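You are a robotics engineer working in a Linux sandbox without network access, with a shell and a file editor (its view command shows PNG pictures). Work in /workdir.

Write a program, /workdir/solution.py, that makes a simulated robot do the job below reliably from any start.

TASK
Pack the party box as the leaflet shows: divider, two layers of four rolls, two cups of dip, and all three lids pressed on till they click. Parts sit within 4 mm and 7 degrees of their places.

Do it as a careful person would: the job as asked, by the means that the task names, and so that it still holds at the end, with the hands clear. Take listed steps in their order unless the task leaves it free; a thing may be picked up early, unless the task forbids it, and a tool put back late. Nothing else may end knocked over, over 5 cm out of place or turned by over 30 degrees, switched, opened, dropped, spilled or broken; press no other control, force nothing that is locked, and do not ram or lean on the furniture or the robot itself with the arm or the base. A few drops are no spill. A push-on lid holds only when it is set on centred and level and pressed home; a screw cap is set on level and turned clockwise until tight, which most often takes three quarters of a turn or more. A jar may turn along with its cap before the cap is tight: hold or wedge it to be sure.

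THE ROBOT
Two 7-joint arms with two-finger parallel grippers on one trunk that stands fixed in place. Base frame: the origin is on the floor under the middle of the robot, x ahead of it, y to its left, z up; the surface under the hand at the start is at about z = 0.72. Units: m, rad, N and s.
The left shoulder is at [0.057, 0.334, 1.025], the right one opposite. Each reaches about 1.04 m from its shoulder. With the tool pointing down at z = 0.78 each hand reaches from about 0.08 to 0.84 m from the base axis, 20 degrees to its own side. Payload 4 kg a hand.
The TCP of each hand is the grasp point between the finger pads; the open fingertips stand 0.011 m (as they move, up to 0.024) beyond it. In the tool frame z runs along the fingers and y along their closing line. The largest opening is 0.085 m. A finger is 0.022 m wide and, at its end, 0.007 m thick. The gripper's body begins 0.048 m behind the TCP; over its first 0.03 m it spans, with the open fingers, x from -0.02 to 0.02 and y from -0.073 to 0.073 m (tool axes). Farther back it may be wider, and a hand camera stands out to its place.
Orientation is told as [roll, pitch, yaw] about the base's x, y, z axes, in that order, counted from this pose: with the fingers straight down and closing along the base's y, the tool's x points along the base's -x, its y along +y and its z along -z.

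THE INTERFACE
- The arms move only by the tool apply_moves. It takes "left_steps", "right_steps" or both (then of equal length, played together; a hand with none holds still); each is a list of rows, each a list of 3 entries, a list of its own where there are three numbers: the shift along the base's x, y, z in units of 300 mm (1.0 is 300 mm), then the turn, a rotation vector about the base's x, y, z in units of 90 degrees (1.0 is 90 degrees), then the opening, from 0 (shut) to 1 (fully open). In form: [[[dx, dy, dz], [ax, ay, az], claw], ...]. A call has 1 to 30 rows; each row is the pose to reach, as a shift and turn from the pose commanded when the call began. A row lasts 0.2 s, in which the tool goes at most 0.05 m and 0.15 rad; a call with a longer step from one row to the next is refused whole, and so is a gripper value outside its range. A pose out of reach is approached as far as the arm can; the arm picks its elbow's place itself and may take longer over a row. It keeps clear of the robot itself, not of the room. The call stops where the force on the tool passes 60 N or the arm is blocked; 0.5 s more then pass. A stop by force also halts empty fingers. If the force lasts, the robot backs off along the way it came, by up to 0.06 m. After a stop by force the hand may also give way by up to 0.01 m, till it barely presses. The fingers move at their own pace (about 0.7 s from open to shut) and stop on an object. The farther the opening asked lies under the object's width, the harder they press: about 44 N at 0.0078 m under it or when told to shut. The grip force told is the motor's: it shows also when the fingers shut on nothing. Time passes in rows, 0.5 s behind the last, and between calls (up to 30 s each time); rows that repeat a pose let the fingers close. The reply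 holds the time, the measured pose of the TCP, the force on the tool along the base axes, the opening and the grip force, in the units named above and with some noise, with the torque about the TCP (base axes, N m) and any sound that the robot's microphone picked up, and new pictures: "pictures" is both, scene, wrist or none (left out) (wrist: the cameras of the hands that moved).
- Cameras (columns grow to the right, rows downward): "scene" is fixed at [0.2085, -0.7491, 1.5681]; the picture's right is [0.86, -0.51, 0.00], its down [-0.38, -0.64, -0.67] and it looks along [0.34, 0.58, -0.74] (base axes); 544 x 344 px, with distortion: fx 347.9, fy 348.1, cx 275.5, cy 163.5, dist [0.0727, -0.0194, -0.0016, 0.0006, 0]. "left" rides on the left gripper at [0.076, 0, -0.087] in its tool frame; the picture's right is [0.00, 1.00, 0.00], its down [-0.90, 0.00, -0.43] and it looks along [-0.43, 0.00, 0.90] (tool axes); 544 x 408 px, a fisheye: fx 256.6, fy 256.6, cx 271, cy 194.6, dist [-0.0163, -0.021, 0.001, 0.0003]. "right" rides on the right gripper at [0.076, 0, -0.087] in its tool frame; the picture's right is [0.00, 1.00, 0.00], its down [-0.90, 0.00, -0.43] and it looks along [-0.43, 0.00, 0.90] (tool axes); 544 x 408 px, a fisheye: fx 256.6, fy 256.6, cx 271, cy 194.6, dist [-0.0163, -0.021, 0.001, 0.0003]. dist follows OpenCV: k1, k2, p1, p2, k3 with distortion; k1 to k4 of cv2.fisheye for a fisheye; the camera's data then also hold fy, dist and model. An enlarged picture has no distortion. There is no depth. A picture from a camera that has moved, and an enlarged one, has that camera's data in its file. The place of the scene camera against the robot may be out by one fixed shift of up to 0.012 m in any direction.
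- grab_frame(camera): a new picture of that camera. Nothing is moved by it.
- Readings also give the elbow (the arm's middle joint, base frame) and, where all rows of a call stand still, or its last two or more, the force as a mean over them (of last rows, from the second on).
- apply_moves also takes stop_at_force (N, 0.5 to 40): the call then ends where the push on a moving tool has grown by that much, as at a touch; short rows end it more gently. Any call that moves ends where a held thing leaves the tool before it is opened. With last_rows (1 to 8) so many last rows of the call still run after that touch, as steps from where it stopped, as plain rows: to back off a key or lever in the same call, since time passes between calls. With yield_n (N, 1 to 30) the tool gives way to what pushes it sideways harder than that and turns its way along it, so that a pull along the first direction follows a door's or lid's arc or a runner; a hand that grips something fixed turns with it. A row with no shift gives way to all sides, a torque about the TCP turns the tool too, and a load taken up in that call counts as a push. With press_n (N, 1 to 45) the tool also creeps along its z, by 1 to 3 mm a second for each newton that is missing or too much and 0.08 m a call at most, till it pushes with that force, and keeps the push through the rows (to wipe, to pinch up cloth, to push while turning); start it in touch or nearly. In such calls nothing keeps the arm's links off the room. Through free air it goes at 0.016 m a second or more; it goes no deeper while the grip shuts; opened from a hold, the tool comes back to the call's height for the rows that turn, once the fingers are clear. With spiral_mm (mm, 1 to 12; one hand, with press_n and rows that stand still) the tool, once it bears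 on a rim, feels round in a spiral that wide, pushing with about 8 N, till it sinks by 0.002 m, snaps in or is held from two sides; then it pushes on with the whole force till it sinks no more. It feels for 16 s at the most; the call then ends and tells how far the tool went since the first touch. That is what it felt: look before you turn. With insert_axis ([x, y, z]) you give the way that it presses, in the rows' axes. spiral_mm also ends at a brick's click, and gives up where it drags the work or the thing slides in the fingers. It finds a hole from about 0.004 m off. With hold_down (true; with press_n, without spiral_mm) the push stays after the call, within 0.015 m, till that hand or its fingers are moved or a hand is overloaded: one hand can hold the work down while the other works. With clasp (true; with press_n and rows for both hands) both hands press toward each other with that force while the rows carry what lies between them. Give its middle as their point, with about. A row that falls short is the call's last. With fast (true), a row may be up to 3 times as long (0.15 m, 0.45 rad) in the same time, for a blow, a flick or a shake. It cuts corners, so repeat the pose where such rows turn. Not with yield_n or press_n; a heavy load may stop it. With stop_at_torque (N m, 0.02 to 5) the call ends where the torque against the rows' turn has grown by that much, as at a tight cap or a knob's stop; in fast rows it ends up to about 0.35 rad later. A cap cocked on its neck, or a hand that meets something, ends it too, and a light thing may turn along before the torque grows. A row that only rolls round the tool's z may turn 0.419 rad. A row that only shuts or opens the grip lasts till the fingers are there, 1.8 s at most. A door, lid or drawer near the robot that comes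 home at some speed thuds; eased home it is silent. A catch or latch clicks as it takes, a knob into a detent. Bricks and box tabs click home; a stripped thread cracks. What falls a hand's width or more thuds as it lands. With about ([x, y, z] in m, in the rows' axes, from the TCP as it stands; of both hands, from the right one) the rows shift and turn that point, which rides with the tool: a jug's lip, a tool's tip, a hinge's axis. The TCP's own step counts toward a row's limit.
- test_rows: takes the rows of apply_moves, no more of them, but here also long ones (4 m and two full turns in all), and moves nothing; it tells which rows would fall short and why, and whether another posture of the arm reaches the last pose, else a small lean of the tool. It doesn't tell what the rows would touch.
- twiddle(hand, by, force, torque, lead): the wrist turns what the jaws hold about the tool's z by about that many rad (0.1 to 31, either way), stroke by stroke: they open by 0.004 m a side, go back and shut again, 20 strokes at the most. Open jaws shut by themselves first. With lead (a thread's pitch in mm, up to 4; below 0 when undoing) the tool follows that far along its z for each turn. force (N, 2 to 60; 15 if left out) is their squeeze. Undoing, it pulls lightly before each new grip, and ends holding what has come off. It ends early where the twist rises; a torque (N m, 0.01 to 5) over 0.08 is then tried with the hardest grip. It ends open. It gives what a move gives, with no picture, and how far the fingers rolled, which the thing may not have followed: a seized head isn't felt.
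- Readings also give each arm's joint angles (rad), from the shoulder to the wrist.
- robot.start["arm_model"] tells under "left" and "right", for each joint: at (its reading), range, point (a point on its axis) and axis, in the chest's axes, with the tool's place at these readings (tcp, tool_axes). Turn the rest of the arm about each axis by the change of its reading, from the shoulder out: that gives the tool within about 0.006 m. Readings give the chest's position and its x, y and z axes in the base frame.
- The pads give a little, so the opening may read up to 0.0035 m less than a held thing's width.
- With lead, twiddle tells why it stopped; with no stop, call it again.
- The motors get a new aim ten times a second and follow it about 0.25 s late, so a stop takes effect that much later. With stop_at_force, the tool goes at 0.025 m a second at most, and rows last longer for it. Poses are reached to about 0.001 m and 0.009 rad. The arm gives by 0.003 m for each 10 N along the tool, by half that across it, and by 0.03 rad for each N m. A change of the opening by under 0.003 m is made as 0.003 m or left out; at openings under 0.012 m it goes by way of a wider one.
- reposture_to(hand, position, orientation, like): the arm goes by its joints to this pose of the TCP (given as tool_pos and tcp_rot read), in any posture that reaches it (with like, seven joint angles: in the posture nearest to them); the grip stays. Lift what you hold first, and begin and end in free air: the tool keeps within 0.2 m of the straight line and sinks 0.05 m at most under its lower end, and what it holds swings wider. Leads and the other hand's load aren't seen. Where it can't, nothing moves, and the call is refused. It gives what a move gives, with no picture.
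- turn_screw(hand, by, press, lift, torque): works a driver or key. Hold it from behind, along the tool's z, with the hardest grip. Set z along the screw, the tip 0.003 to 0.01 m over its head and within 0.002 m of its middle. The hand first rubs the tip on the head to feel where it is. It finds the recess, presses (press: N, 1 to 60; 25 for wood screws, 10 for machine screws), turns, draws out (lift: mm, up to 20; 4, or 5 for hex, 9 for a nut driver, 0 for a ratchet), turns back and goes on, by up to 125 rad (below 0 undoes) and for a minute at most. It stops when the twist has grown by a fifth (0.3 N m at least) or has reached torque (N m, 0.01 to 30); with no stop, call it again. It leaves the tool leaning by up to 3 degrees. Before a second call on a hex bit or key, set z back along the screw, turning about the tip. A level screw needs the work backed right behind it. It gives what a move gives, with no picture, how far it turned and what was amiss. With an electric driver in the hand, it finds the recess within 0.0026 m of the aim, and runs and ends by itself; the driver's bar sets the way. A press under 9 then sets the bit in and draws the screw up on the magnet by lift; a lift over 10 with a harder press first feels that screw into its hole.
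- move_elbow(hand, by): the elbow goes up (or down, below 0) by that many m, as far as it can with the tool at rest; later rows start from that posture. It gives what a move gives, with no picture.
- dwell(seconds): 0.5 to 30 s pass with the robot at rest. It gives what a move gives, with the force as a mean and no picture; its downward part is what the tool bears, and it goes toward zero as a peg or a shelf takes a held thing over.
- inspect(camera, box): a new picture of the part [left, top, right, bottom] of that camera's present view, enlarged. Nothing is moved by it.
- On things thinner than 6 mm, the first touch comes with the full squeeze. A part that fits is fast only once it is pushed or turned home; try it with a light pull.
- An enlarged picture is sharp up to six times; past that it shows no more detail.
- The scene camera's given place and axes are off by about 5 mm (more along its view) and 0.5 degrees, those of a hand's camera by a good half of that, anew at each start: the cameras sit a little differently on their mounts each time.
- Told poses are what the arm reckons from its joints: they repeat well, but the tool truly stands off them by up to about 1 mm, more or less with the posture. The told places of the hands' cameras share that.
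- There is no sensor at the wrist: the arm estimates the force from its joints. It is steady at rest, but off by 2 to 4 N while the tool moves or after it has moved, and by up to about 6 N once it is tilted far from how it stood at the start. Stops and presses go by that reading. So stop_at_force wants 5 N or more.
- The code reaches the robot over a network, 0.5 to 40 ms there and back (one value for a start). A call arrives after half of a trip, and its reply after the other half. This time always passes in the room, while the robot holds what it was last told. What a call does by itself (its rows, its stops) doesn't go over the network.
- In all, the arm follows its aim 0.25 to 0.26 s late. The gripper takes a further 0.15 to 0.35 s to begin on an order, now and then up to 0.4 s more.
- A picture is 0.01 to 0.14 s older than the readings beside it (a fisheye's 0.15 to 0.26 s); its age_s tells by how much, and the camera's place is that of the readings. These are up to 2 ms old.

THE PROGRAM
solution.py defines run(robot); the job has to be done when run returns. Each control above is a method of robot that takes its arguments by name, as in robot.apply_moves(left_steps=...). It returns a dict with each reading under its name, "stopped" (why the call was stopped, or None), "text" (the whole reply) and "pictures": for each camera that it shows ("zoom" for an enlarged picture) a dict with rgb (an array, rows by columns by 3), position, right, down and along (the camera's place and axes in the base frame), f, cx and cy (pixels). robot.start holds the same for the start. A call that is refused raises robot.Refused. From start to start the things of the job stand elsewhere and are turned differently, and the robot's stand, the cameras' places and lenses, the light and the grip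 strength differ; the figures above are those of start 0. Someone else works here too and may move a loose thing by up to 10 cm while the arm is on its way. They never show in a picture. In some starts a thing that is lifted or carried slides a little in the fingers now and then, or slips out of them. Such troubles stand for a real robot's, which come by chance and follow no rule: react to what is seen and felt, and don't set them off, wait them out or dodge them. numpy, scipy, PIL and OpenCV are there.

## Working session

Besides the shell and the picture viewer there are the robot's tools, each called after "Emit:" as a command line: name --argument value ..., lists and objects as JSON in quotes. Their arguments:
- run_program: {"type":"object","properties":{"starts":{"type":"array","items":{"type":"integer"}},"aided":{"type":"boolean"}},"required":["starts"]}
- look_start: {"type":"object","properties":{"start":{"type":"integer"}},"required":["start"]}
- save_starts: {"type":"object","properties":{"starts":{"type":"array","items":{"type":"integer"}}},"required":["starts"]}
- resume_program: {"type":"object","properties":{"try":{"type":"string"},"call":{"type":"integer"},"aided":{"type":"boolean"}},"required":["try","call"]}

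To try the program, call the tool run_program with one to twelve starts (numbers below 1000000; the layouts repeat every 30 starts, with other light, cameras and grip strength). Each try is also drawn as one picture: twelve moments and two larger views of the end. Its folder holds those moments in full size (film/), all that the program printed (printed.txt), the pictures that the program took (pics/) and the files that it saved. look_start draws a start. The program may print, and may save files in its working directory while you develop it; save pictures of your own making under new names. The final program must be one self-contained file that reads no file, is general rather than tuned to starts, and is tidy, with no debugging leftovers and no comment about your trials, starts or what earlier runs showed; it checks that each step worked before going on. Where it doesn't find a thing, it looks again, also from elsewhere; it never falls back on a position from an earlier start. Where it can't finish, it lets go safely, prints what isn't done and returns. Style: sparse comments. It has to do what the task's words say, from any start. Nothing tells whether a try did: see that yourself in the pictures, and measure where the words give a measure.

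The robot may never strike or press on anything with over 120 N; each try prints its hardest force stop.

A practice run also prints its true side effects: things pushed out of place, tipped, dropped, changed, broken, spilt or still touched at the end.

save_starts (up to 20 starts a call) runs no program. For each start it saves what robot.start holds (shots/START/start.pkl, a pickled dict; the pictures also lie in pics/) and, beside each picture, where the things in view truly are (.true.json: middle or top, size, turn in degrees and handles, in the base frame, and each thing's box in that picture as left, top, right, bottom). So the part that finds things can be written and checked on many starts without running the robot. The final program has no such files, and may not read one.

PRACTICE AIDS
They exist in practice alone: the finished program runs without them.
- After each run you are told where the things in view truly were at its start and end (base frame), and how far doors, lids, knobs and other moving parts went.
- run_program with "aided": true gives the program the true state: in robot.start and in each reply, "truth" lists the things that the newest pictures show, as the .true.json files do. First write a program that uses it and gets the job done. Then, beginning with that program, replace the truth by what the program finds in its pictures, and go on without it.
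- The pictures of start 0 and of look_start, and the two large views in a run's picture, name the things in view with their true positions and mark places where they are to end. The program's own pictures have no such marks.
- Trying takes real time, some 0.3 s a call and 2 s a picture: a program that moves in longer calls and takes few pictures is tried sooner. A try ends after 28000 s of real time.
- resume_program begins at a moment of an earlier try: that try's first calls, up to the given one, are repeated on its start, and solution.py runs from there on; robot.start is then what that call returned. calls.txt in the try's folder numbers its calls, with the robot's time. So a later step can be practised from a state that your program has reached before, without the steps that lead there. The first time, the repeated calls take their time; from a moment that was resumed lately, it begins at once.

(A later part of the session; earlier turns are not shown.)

View /workdir/pics/m.png

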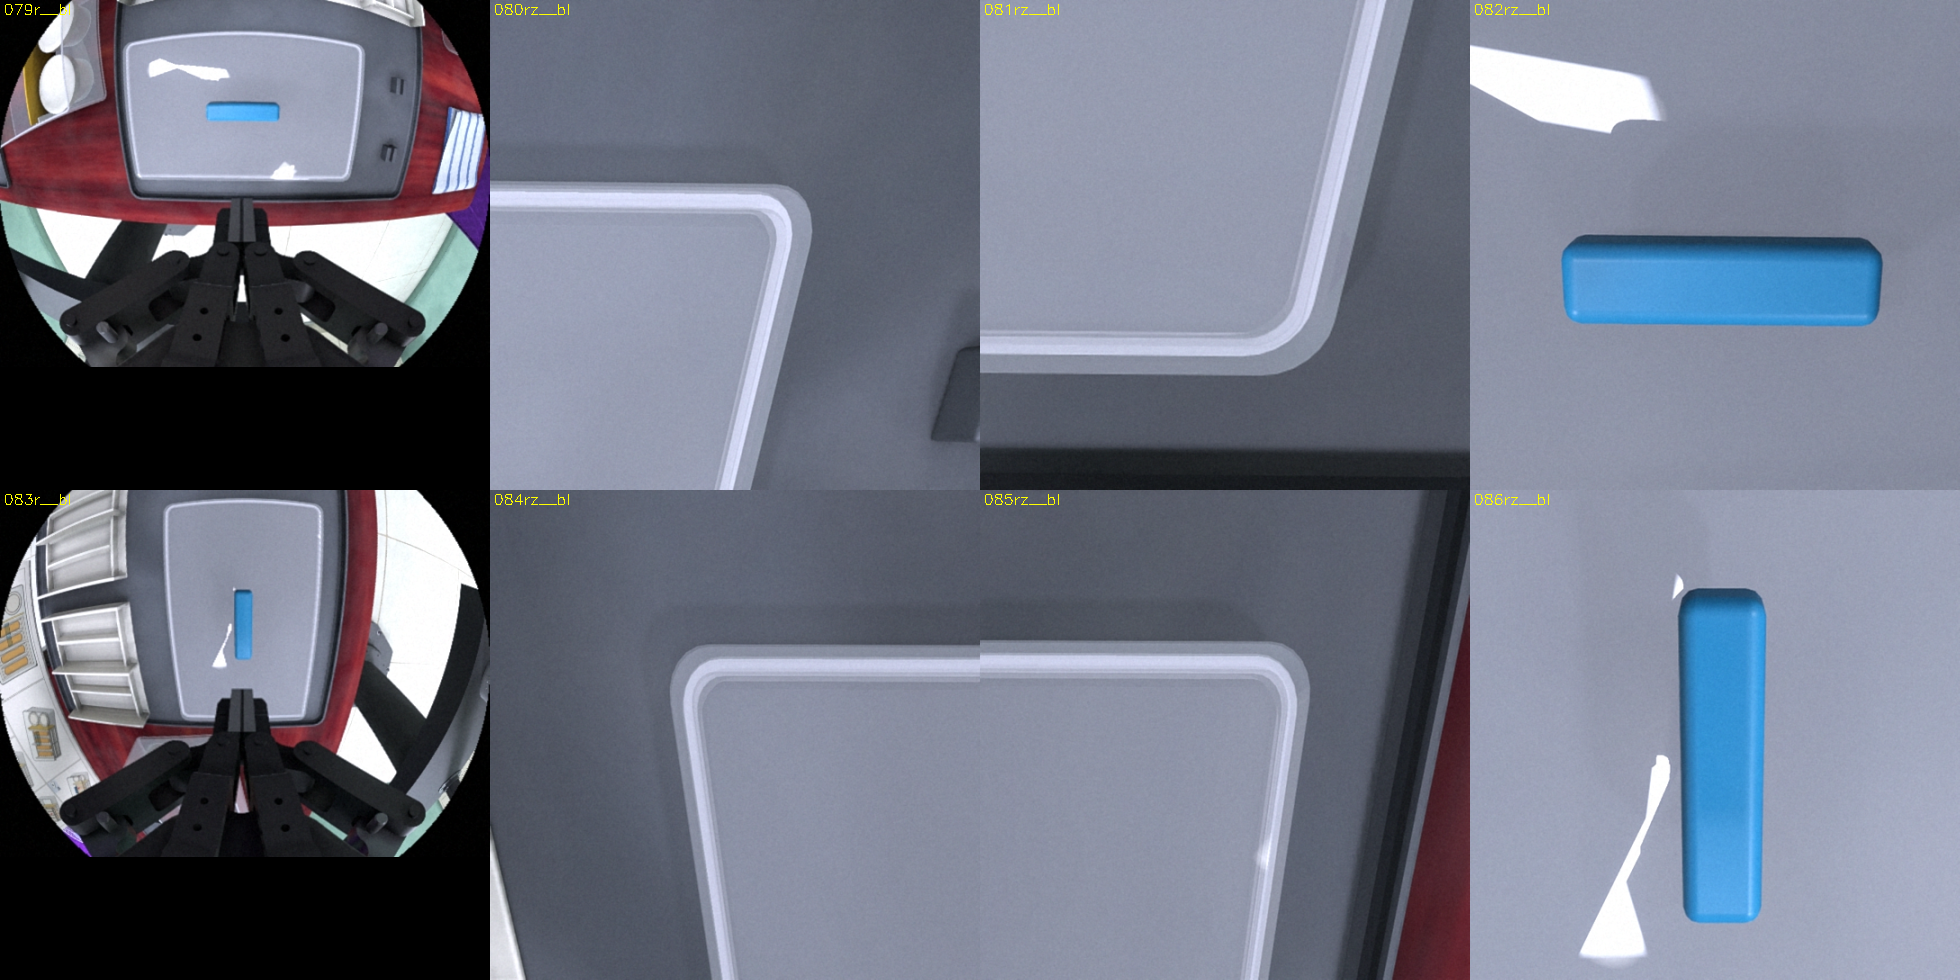

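```bash
cd /workdir; cat dev/src/1core.py dev/src/2fit.py
```

```text
"""Packs the party box in the leaflet's order, measuring everything with the hand cameras."""
import cv2
import numpy as np
from scipy.fft import fft2, ifft2
from scipy.ndimage import gaussian_filter, gaussian_filter1d, map_coordinates, maximum_filter
from scipy.optimize import least_squares
from scipy.spatial.transform import Rotation as Rot

MM = 0.001
DEG = np.pi / 180
X, Y, Z = np.eye(3)

TABLE = 0.72
FLOOR = TABLE + 4 * MM
RIM = TABLE + 62 * MM

FULL = 85.3 * MM
WRIST = 0.309
REACH = 0.72
CAMERA = np.array([0.076, 0, -0.087])
DOWN = Rot.from_euler('y', np.pi)


class Trouble(Exception):
    """The job cannot go on."""


class Slip(Exception):
    """The part is no longer in the hand."""


def unit(v):
    return v / np.linalg.norm(v, axis=-1, keepdims=True)


def heading(angle):
    return np.array([np.cos(angle), np.sin(angle), 0])


def wrap(angle, period=np.pi):
    return (angle + period / 2) % period - period / 2


def level(point, z):
    return np.array([point[0], point[1], z])


def apart(a, b):
    return np.hypot(a[0] - b[0], a[1] - b[1])


def tips(opening):
    """How far the fingertips stand beyond the TCP."""
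    return np.sqrt(0.0575 ** 2 - (0.037 - (FULL - opening) / 2) ** 2) - 0.033


def turned(yaw, lean=(0, 0, 0)):
    return Rot.from_rotvec(lean) * Rot.from_rotvec(yaw * Z)


def handy(yaw):
    """This yaw or its opposite, whichever keeps the hand's camera off the robot's side."""
    return 160 * DEG + wrap(yaw - 160 * DEG)


class Pose:
    """Place of a thing: position, yaw, and a lean about the base's x and y."""

    def __init__(self, at, yaw=0.0, lean=(0.0, 0.0, 0.0), score=0.0):
        self.at, self.yaw, self.lean, self.score = np.array(at, float), yaw, np.array(lean, float), score
        self.rot = turned(yaw, lean)
        self.tilt = np.linalg.norm(lean)

    @classmethod
    def of(cls, at, rot):
        up = rot.apply(Z)
        axis = np.cross(Z, up)
        lean = axis * np.arccos(np.clip(up[2], -1, 1)) / max(np.linalg.norm(axis), 1e-12)
        return cls(at, (Rot.from_rotvec(-lean) * rot).as_rotvec()[2], lean)

    def __call__(self, local):
        return self.at + self.rot.apply(local)

    def local(self, point):
        return self.rot.inv().apply(point - self.at)

    def moved(self, by):
        return Pose(self.at + by, self.yaw, self.lean)


class View:
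    """A picture with its camera, corrected for the way the camera sits on its mount."""

    def __init__(self, picture, arm):
        self.picture = picture
        self.rgb = picture['rgb'].astype(np.float32)
        u, _, vt = np.linalg.svd(np.array([picture['right'], picture['down'], picture['along']]).T)
        self.told_axes = u @ vt
        self.focal = np.array([picture['f'], picture.get('fy', picture['f'])])
        self.centre = np.array([picture['cx'], picture['cy']]) - 0.5
        self.fisheye = picture.get('model') == 'fisheye'
        self.hand, self.opening = Pose.of(arm.pos, arm.rot), arm.width
        self.load = arm.load and (arm.carried(), arm.load.bulk)
        self.mount(arm.mount)

    def mount(self, error):
        self.eye = self.picture['position'] + self.told_axes @ error[:3]
        self.axes = self.told_axes @ Rot.from_rotvec(error[3:]).as_matrix()

    def project(self, points):
        c = (points - self.eye) @ self.axes
        if not self.fisheye:
            return c[..., :2] / np.maximum(c[..., 2:], 1e-6) * self.focal + self.centre
        r = np.maximum(np.linalg.norm(c[..., :2], axis=-1, keepdims=True), 1e-9)
        t = np.arctan2(r, c[..., 2:])
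        return c[..., :2] / r * t * np.polyval(np.r_[self.picture['dist'][::-1], 1], t * t) * self.focal + self.centre

    def pixel(self, points):
        return np.median(np.linalg.norm(points - self.eye, axis=-1)) / self.focal[0]

    def hides(self, frame, blocks, points):
        eye, ray = frame.local(self.eye), (points - self.eye) @ frame.rot.as_matrix() + 1e-9
        hidden = False
        for low, high in blocks:
            a, b = (low - eye) / ray, (high - eye) / ray
            enter, leave = np.minimum(a, b).max(-1), np.maximum(a, b).min(-1)
            hidden = hidden | (enter < leave) & (0 < leave) & (leave < 0.97)
        return hidden

    def sees(self, points):
        """Whether points lie in the picture and not behind the hand or its load."""
        uv = self.project(points)
        rows, cols = self.rgb.shape[:2]
        ok = (uv > 3).all(-1) & (uv[..., 0] < cols - 4) & (uv[..., 1] < rows - 4)
        ok &= unit(points - self.eye) @ self.axes[:, 2] > np.cos(60 * DEG)
        w, t = self.opening / 2, -tips(self.opening)
        blocks = [((-0.038, -0.045, 0.06), (0.04, 0.045, 0.3)), ((-0.02, -0.075, 0.048), (0.02, 0.075, 0.08))]
        for s in (-1, 1):
            blocks += [((-0.0125, s * (w - 0.001), t - 0.001), (0.0125, s * (w + 0.015), t + 0.039)),
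                       ((-0.02, s * min(w + 0.002, 0.02), t + 0.038), (0.02, s * (w + 0.036), 0.05))]
        ok &= ~self.hides(self.hand, blocks, points)
        if self.load:
            pose, (x, y, depth) = self.load
            ok &= ~self.hides(pose, [((-x, -y, -depth), (x, y, 0))], points)
        return ok

    def sample(self, image, points):
        uv = self.project(points)
        return map_coordinates(image, [uv[..., 1], uv[..., 0]], order=1, mode='nearest')

    def colour(self, points):
        """The median shares of red, green and blue at these points."""
        rgb = np.stack([self.sample(self.rgb[..., i], points) for i in range(3)], -1)
        return np.median(rgb / (rgb.sum(-1, keepdims=True) + 15), 0)


PARKS = {side: (np.array([0.48, y, 1.28]), turned(np.pi, -40 * DEG * Y)) for side, y in (('left', 0.36), ('right', -0.5))}


class Arm:
    def __init__(self, robot, side):
        self.robot, self.side, self.reply = robot, side, robot.start
        self.model = robot.start['arm_model'][side]
        self.chest = np.array(robot.start['chest position'])
        self.shoulder = self.chest + self.model['point'][1]
        self.mount = np.zeros(6)
        self.opening = FULL
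        self.load = self.grasp = self.source = None

    def read(self, name):
        return np.array(self.reply[f'{self.side}_{name}'])

    pos = property(lambda self: self.read('tool_pos'))
    rot = property(lambda self: Rot.from_euler('xyz', self.read('tcp_rot')))
    width = property(lambda self: float(self.read('gripper_width')))
    squeeze = property(lambda self: float(self.read('gripper_force')))

    def tool_at(self, joints):
        p, r = np.array(self.model['tcp']), Rot.from_matrix(np.array(self.model['tool_axes']).T)
        for i in range(6, -1, -1):
            turn = Rot.from_rotvec(np.array(self.model['axis'][i]) * (joints[i] - self.model['at'][i]))
            p, r = self.model['point'][i] + turn.apply(p - self.model['point'][i]), turn * r
        return p + self.chest, r * DOWN.inv()

    def stretch(self, p, r):
        return np.linalg.norm(p + WRIST * r.apply(Z) - self.shoulder)

    def pitch(self, targets):
        """The least turn about the closing line with which the hand reaches all these poses."""
        def excess(angle):
            return max(max(self.stretch(t.at, t.rot * Rot.from_rotvec(angle * Y)) for t in targets) - REACH, 0)
        return min(np.arange(-24, 25, 2) * DEG, key=lambda angle: 100 * excess(angle) + abs(angle))

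    def posture(self, p, r):
        """Goes to a pose with the elbow up and the wrist in the middle of its range."""
        def miss(joints):
            a, b = self.tool_at(joints)
            return np.r_[a - p, 0.3 * (b * r.inv()).as_rotvec(), 0.002 * joints[2]]
        like = least_squares(miss, [0, 0.6, 0, 1.4, 0, 1.1, 0]).x
        self.reply = self.robot.reposture_to(hand=self.side, position=[float(a) for a in p],
                                             orientation=r.as_euler('xyz').tolist(), like=like.tolist())

    def play(self, rows, **options):
        """Plays (shift, turn) rows; tells why they were stopped, if they were."""
        claw = float(np.clip(self.opening / FULL, 0, 1))
        steps = [[(np.asarray(d) / 0.3).tolist(), (np.asarray(t) / (np.pi / 2)).tolist(), claw] for d, t in rows]
        self.reply = self.robot.apply_moves(**{self.side + '_steps': steps}, **options)
        stopped = self.reply['stopped']
        if stopped and self.load and 'left the tool' in stopped:
            raise Slip
        return stopped

    def shift(self, by, turn=(0, 0, 0), step=0.035, hold=0, **options):
        by, turn = np.asarray(by, float), np.asarray(turn, float)
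        count = int(max(1, np.ceil(np.linalg.norm(by) / step), np.ceil(np.linalg.norm(turn) / 0.14)))
        while count:
            part = min(count, 30 - hold)
            rows = [(by * (i + 1) / count, turn * (i + 1) / count) for i in range(part)]
            by, turn, count = by - rows[-1][0], turn - rows[-1][1], count - part
            stopped = self.play(rows + rows[-1:] * (0 if count else hold), **options)
            if stopped:
                return stopped
        return None

    def go(self, p, r=None, **options):
        if r is None:
            return self.shift(p - self.pos, **options)
        return self.shift(p - self.pos, (r * self.rot.inv()).as_rotvec(), **options)

    def travel(self, p, r, hold=0):
        """Moves in free air: up first, or down last."""
        height = max(self.pos[2], self.clear())
        route = [(level(self.pos, height), self.rot)] if height > self.pos[2] + 3 * MM else []
        if p[2] < self.clear() - 3 * MM:
            route.append((level(p, self.clear()), r))
        for point, rot in route:
            self.free(point, rot)
        self.free(p, r, hold)

    def free(self, p, r, hold=0):
        stopped = self.go(p, r, hold=hold)
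        if stopped:
            raise Trouble(f'the {self.side} arm was stopped: {stopped}')

    def clear(self):
        """The height of the TCP at which the hand and its load pass over everything."""
        below = self.pos[2] - self.carried().at[2] + self.load.height if self.load else 0
        return RIM + max(50 * MM, below + 14 * MM)

    def settle(self, p, r, within=0.5 * MM, pivot=(0, 0, 0)):
        """Homes in on a pose, judged at a pivot of the hand. Tiny steps are ignored by the arm unless it hops."""
        for _ in range(20):
            miss = p + r.apply(pivot) - self.pos - self.rot.apply(pivot)
            twist = (r * self.rot.inv()).as_rotvec()
            leaning = np.hypot(*twist[:2]) > 0.6 * DEG
            if np.hypot(*miss[:2]) < within and abs(miss[2]) < 0.7 * MM and abs(twist[2]) < within * 10 and not leaning:
                return
            step = miss * (1.0 if np.linalg.norm(miss) > MM else 0.4)
            turn = twist * (0.7 * leaning, 0.7 * leaning, 0.7)
            back = 0.8 * DEG * Z * (abs(twist[2]) >= within * 10)
            self.play([(step + 2 * MM * Z, turn - back), (step, turn)])

    def wait(self, rows=1, **options):
        return self.play([(np.zeros(3), np.zeros(3))] * rows, **options)

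    def grip(self, opening):
        self.opening = opening
        self.wait()

    def hold(self, pose):
        self.grasp = self.rot.inv().apply(pose.at - self.pos), self.rot.inv() * pose.rot

    def carried(self):
        return Pose.of(self.pos + self.rot.apply(self.grasp[0]), self.rot * self.grasp[1])

    def hand_for(self, goal):
        """The pose of the hand at which its load is at the goal."""
        r = goal.rot * self.grasp[1].inv()
        return goal.at - r.apply(self.grasp[0]), r

    def let_go(self, opening):
        self.load = None
        self.grip(opening)

    def park(self):
        self.travel(level(self.pos, max(self.pos[2], RIM + 0.15)), self.rot)
        self.travel(*PARKS[self.side])

    def look(self, point, height, yaw=np.pi, ahead=0.03, side=0.0, tilt=0.0):
        """A picture from above a point, leaning as far as the reach demands."""
        axis = np.cross(Z, unit(level(self.shoulder - point, 0)))
        for lean in np.arange(0, 46, 3) * DEG:
            r = Rot.from_rotvec(axis * lean) * turned(yaw, -tilt * Y)
            p = point + (r * DOWN).apply(np.array([ahead, side, -height]) - CAMERA)
            p[2] = max(p[2], self.clear() - 10 * MM + 0.05 * lean)
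            if self.stretch(p, r) < REACH:
                break
        self.travel(p, r, hold=4)
        return self.view()

    def view(self):
        return View(self.robot.grab_frame(camera=self.side)['pictures'][self.side], self)

    def zoom(self, wide, points):
        """An enlarged picture of these points, from the pose at which `wide` was taken."""
        uv = wide.project(points)
        middle, half = (uv.min(0) + uv.max(0)) / 2, max(np.ptp(uv, axis=0).max() / 2, 20)
        size = np.array(wide.rgb.shape[1::-1]) - 1
        box = np.r_[np.clip(middle - half, 0, size - 20), np.clip(middle + half, 20, size)]
        return View(self.robot.inspect(camera=self.side, box=[int(a) for a in box])['pictures']['zoom'], self)


# An outline has a row for each edge point: place, outward and lengthwise direction, and kind.
# The kind is the width of a bright line, or one of these:
FADES, EITHER = 0.0, -1.0

def line(a, b, outward, width=0.0, step=3 * MM):
    a, b = np.array(a, float), np.array(b, float)
    t = np.linspace(0, 1, max(int(np.linalg.norm(b - a) / step) + 2, 5))[:, None]
    return np.c_[a + t * (b - a), np.tile(np.r_[outward, unit(b - a), width], (len(t), 1))]


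def rectangle(length, breadth, z, width=0.0, corner=8 * MM):
    a, b = length / 2, breadth / 2
    sides = [line((corner - a, s * b, z), (a - corner, s * b, z), s * Y, width) for s in (-1, 1)]
    return np.vstack(sides + [line((s * a, corner - b, z), (s * a, b - corner, z), s * X, width) for s in (-1, 1)])


def circle(radius, z, width=0.0, count=72):
    out = np.array([heading(a) for a in np.arange(count) * 2 * np.pi / count])
    return np.c_[radius * out + z * Z, out, np.cross(Z, out), np.full(count, width)]


def bound(rings, eye, pick):
    """The outermost or innermost of several (radius, height) rings, as seen from the eye."""
    circles = np.array([circle(radius, z) for radius, z in rings])
    spans = [(radius * eye[2] - z * (circles[0, :, 3:6] @ eye)) / (eye[2] - z) for radius, z in rings]
    return circles[pick(spans, axis=0), np.arange(circles.shape[1])]


def block(size, eye, step=3 * MM):
    """The silhouette of a block, as seen from the eye."""
    half = np.array(size) / 2
    centre, edges = -half[2] * Z, []
    for i, along in enumerate(np.eye(3)):
        for signs in ((1, 1), (1, -1), (-1, 1), (-1, -1)):
            corner = np.insert(signs, i, 0)
            if (corner * (eye - centre) > half).sum() == 1:
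                middle, run = centre + corner * half, along * max(half[i] - 2 * MM, 0.2 * MM)
                outward = unit(np.cross(along, middle - eye))
                outward *= np.sign(outward @ (middle - centre))
                edges.append(line(middle - run, middle + run, outward, step=min(step, np.linalg.norm(run) / 7)))
    return np.vstack(edges)


def trace(view, image, points, outward, along, widths, reach):
    """How far out each edge is found from where it is expected, and how strong it is."""
    pixel = view.pixel(points)
    d, reach = pixel / 3, max(reach, 1.2 * pixel)
    margin = max(widths.max(), 0) / 2 + 4 * pixel
    offsets = np.arange(-int((reach + margin) / d), int((reach + margin) / d) + 1) * d
    spread = np.linspace(-1.2 * MM, 1.2 * MM, 5)
    grid = (points[:, None, None] + outward[:, None, None] * offsets[:, None, None]
            + along[:, None, None] * spread[:, None])
    slope = gaussian_filter1d(view.sample(image, grid).mean(2), 2.0, axis=1, order=1) * 3
    near = slope[:, np.abs(offsets) <= reach]
    slope[(widths == EITHER) & (near.max(1) > -near.min(1))] *= -1
    n, k = np.arange(len(points))[:, None], np.arange(len(offsets))
    half = np.where(widths > 0, np.maximum(np.round(widths / 2 / d), 3), 0).astype(int)[:, None]
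    falls = np.maximum(-slope[n, np.clip(k + half, 0, k[-1])], 0)
    rises = np.maximum(slope[n, np.clip(k - half, 0, k[-1])], 0)
    strength = np.where(half > 0, np.sqrt(rises * falls), falls) * (np.abs(offsets) <= reach)
    best = strength.argmax(1)[:, None]

    def peak(curve, near):
        window = np.clip(near + np.arange(-2, 3), 1, k[-1] - 1)
        i = np.take_along_axis(window, curve[n, window].argmax(1)[:, None], 1)
        a, b, c = curve[n, i - 1], curve[n, i], curve[n, i + 1]
        return (offsets[i] + d * np.clip((a - c) / np.minimum(2 * (a - 2 * b + c), -1e-9), -1, 1))[:, 0]

    outer = peak(-slope, best + half)
    return np.where(widths > 0, (outer + peak(slope, best - half)) / 2, outer), strength[n, best][:, 0]


def fit(views, shape, pose, free='xya', reaches=(4, 2, 1.2, 0.8), mount=None):
    """Moves an outline onto the edges in the views; a given camera mount is refined in place with it.

    `free` names what may change, in the thing's own axes: x, y, z, a (yaw), r (roll), p (pitch).
    The pose's score is the share of its visible edges that were met.
    """
    index = [i for i, name in enumerate('xyzrpa') if name in free]
    images = [shape.tone(view.rgb) for view in views]

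    def posed(x):
        change = np.zeros(6)
        change[index] = x[:len(index)]
        shift, turn = turned(pose.yaw).apply(change.reshape(2, 3))
        if mount is not None:
            mount[:] = x[len(index):]
            for view in views:
                view.mount(mount)
        return Pose(pose.at + shift, pose.yaw + turn[2], pose.lean + level(turn, 0))

    for reach in reaches:
        found, expected = [], 0
        for view, image in zip(views, images):
            edges = shape.outline(pose.local(view.eye))
            edges = edges[view.sees(pose(edges[:, :3]))]
            expected += len(edges)
            if len(edges) < 8:
                continue
            points, outward, along = pose(edges[:, :3]), pose.rot.apply(edges[:, 3:6]), pose.rot.apply(edges[:, 6:9])
            offset, strength = trace(view, image, points, outward, along, edges[:, 9], reach * MM)
            points = points + outward * offset[:, None]
            uv = view.project(points)
            normal = (view.project(points + along * MM) - uv)[:, ::-1] * (1, -1)
            normal /= ((view.project(points + outward * MM) - uv) * normal).sum(1, keepdims=True) + 1e-9
            normal /= shape.slack + shape.blur * view.pixel(points) / MM
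            keep = strength > shape.contrast
            found.append((view, edges[keep, :3], uv[keep], normal[keep]))
        if sum(len(f[1]) for f in found) < 12:
            return pose.moved(0)

        def misses(x):
            trial = posed(x)
            gaps = [((view.project(trial(p)) - uv) * normal).sum(1) for view, p, uv, normal in found]
            return np.concatenate(gaps + [0.08 * (x - start) / MM])

        start = np.r_[np.zeros(len(index)), mount if mount is not None else []]
        result = least_squares(misses, start, loss='cauchy', f_scale=max(0.5, reach / 3), x_scale=MM, max_nfev=25)
        pose = posed(result.x)
    pose.score = (np.abs(result.fun[:-len(start)]) < 1).sum() / expected
    pose.misses = result.fun[:-len(start)]
    return pose


def search(view, shape, centre, radius, count):
    """Likely places of a shape that lies level near `centre`, by matching edge directions on a map of the view."""
    step = 1.5 * MM
    n = cv2.getOptimalDFTSize(int(2 * (radius + shape.size) / step))
    ticks = (np.arange(n) - n // 2) * step
    grid = centre + np.stack([*np.meshgrid(ticks, ticks, indexing='ij'), np.zeros((n, n))], -1)
    image = view.sample(shape.tone(view.rgb), grid).astype(np.float32)
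    gx, gy = np.gradient(cv2.GaussianBlur(image, None, 0.7))
    field = (gx + 1j * gy) ** 2 / (gx ** 2 + gy ** 2 + shape.faint ** 2) * view.sees(grid)
    spectrum = fft2((gaussian_filter(field.real, 1.0) + 1j * gaussian_filter(field.imag, 1.0)).astype(np.complex64))
    edges = shape.outline(10 * Z)
    edges = edges[np.abs(edges[:, 2]) < 2 * MM]
    yaws = np.arange(0, np.pi, 2.5 * DEG) if 'a' in shape.free else [0.0]
    maps = []
    for yaw in yaws:
        place, outward = ((edges[:, i] + 1j * edges[:, i + 1]) * np.exp(1j * yaw) for i in (0, 3))
        kernel = np.zeros((n, n), np.complex64)
        np.add.at(kernel, tuple(np.round(a / step).astype(int) for a in (place.real, place.imag)), outward ** 2)
        maps.append(ifft2(spectrum * np.conj(fft2(kernel))).real / len(edges))
    match, which = np.max(maps, 0), np.argmax(maps, 0)
    match[np.linalg.norm(grid - centre, axis=-1) > radius] = 0
    peaks = np.argwhere((match == maximum_filter(match, 9)) & (match > 0.12))
    peaks = sorted(map(tuple, peaks), key=lambda at: -match[at])[:count]
    return [Pose(grid[at], yaws[which[at]]) for at in peaks]


def detect(view, shape, centre, radius, count=10):
    """All such things near `centre`, the best fit first."""
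    found = [fit([view], shape, guess, shape.free, (4, 2, 1.2))
             for guess in search(view, shape, centre, radius, count)]
    kept = []
    for pose in sorted(found, key=lambda pose: -pose.score):
        if shape.is_at(view, pose) and all(apart(pose.at, other.at) > shape.spacing for other in kept):
            kept.append(pose)
    return kept
```

```bash
cd /workdir; cat dev/src/3shapes.py
```

```text
def paleness(rgb):
    return rgb[..., 1:].mean(-1)


def yellowness(rgb):
    return rgb[..., 1] - rgb[..., 2]


def yellow_share(rgb):
    return 200 * yellowness(rgb) / (rgb[..., 1] + rgb[..., 2] + 20)


def blueness(rgb):
    return rgb[..., 2] - rgb[..., 0]


class Shape:
    """A kind of thing. Its origin is the middle of its top, and the fingers close along its y."""
    tone = staticmethod(paleness)
    contrast, faint, sure = 2.0, 4.0, 0.6
    slack, blur, spacing = 0.25, 0.4, 45 * MM
    free, loose = 'xya', 'xyzarp'

    @classmethod
    def is_at(cls, view, pose):
        points = pose(cls.outline(pose.local(view.eye))[:, :3])
        return pose.score > cls.sure and view.sees(points).mean() > 0.3 and cls.tinted(view, pose)

    @staticmethod
    def tinted(view, pose):
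        return True


class Box(Shape):
    """Its x points to the rolls' end."""
    name, height, size = 'box', 58 * MM, 0.125
    spacing, slot, ribs = 0.11, -35 * MM, -14 * MM

    @staticmethod
    def outline(eye):
        return rectangle(203.2 * MM, 123.2 * MM, 0, 2 * MM)

    @classmethod
    def ribbed(cls, view, pose):
        """How much the ribs of the divider's slot stand out where this pose would have them."""
        points = pose([(cls.slot + u * MM, s * v * MM, cls.ribs) for s in (-1, 1) for v in (55.5, 57, 58.5)
                       for u in (-7, -3, 0, 3, 7)])
        tones = view.sample(paleness(view.rgb), points).reshape(-1, 5)
        lines = np.minimum(tones[:, 1] - tones[:, 0], tones[:, 3] - tones[:, 4])
        return np.clip(lines, -15, 15) @ view.sees(points).reshape(-1, 5).all(1)


class Divider(Shape):
    name, height, size, bulk = 'divider', 54 * MM, 0.065, (0.059, 0.002, 0.054)
    tone, contrast, faint, blur, sure, loose = staticmethod(yellowness), 2.5, 6.0, 1.0, 0.75, 'xya'
    depth, width, openings = 12 * MM, 3 * MM, (30, 10, 0)

    @staticmethod
    def outline(eye):
        return block((118 * MM, 3 * MM, 54 * MM), eye)


class HeldDivider(Divider):
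    """The fingers shade it and hide its middle."""
    tone = staticmethod(yellow_share)

    @staticmethod
    def outline(eye):
        edges = block((118 * MM, 3 * MM, 54 * MM), eye, 1.5 * MM)
        return edges[(edges[:, 0] < -20 * MM) | (edges[:, 0] > 45 * MM)]


class Liner(Shape):
    name, height, size, bulk = 'liner', 26 * MM, 0.09, (0.057, 0.0635, 0.026)
    contrast, spacing = 0.8, 0.11
    depth, width, openings = 10 * MM, 3 * MM, (25, 10, 0)

    @staticmethod
    def outline(eye):
        walls = [((-54, y, 0), (54, y, 0), Y) for y in (-62, 0, 62)]
        ribs = [((-42, y, -14), (42, y, -14), Y) for y in (-31, 31)]
        bars = [((x, s * 6, -14), (x, s * 54, -14), X) for x in (-47.5, 47.5) for s in (-1, 1)]
        return np.vstack([line(np.array(a) * MM, np.array(b) * MM, out, 3 * MM) for a, b, out in walls + ribs + bars])


class Roll(Shape):
    """Its origin is its middle."""
    name, height, size, bulk, radius = 'roll', 10 * MM, 0.05, (0.042, 0.011, 0.01), 9.7 * MM
    tone, contrast, faint, sure, loose = staticmethod(yellowness), 1.5, 5.0, 0.75, 'xyzap'
    slack, blur, spacing = 0.7, 0.6, 18 * MM
    depth, width, openings = 4.5 * MM, 19 * MM, (34, 26, 22, 18.7)

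    @classmethod
    def outline(cls, eye):
        toward, edges = unit(eye * (0, 1, 1)), []
        near, across = min(cls.radius / np.hypot(eye[1], eye[2]), 1), np.cross(X, toward)
        for s in (-1, 1):
            out = near * toward + s * np.sqrt(1 - near ** 2) * across
            edges.append(line(out * cls.radius - 30 * MM * X, out * cls.radius + 30 * MM * X, out, step=4 * MM))
            ray = unit(eye - s * 33 * MM * X)
            end = unit(s * X - s * ray[0] * ray)
            for angle in np.linspace(-45, 45, 10) * DEG:
                out = end * np.cos(angle) + across * np.sin(angle)
                edges.append(np.r_[s * 33 * MM * X + out * cls.radius, out, np.cross(ray, out), FADES][None])
        return np.vstack(edges)


class Cup(Shape):
    name, height, size, bulk, radius = 'cup', 36 * MM, 0.03, (0.023, 0.023, 0.036), 25.75 * MM
    blur, free, loose = 0.9, 'xy', 'xyzrp'
    depth, width, openings = 4 * MM, 50 * MM, (64, 54, 46)

    @classmethod
    def outline(cls, eye):
        rim = bound([(cls.radius, 0), (cls.radius, -3.8 * MM)], eye, np.argmax)
        dip = bound([(24.55 * MM, 0), (23.9 * MM, -7.3 * MM)], eye, np.argmin)
        dip[:, 3:6] *= -1
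        return np.vstack([rim, dip])

    @staticmethod
    def tinted(view, pose):
        return view.colour(pose(circle(14 * MM, -7 * MM)[:, :3]))[0] > 0.42


class HeldCup(Cup):
    """A cup gives a little in the grip."""

    @classmethod
    def outline(cls, eye):
        edges = Cup.outline(eye)
        edges[:, 1] *= 0.98
        return edges


class CupLid(Shape):
    name, height, size, bulk, radius = 'cup lid', 9 * MM, 0.03, (0.026, 0.026, 0.009), 28.2 * MM
    contrast, free, loose = 0.7, 'xy', 'xyzrp'
    depth, width, openings = 4.5 * MM, 56 * MM, (64, 59, 53.5)

    @classmethod
    def outline(cls, eye):
        skirt = circle(cls.radius, -cls.height, EITHER)
        shown = ((eye - skirt[:, :3]) * skirt[:, 3:6]).sum(1) > 0
        return np.vstack([circle(cls.radius, 0, EITHER), skirt[shown]])

    @staticmethod
    def tinted(view, pose):
        return np.ptp(view.colour(pose(circle(12 * MM, 0)[:, :3]))) < 0.12


IN_HAND = {Divider: HeldDivider, Cup: HeldCup}


class BoxLid(Shape):
    """Known by its handle."""
    name, height, size, bulk = 'box lid', 26 * MM, 0.03, (0.027, 0.006, 0.012)
    tone, contrast, faint, slack, sure, loose = staticmethod(blueness), 2.0, 6.0, 0.8, 0.5, 'xya'
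    depth, width, openings = 8 * MM, 12 * MM, (36, 18, 0)

    @staticmethod
    def outline(eye):
        return block((54 * MM, 12 * MM, 12 * MM), eye)
```

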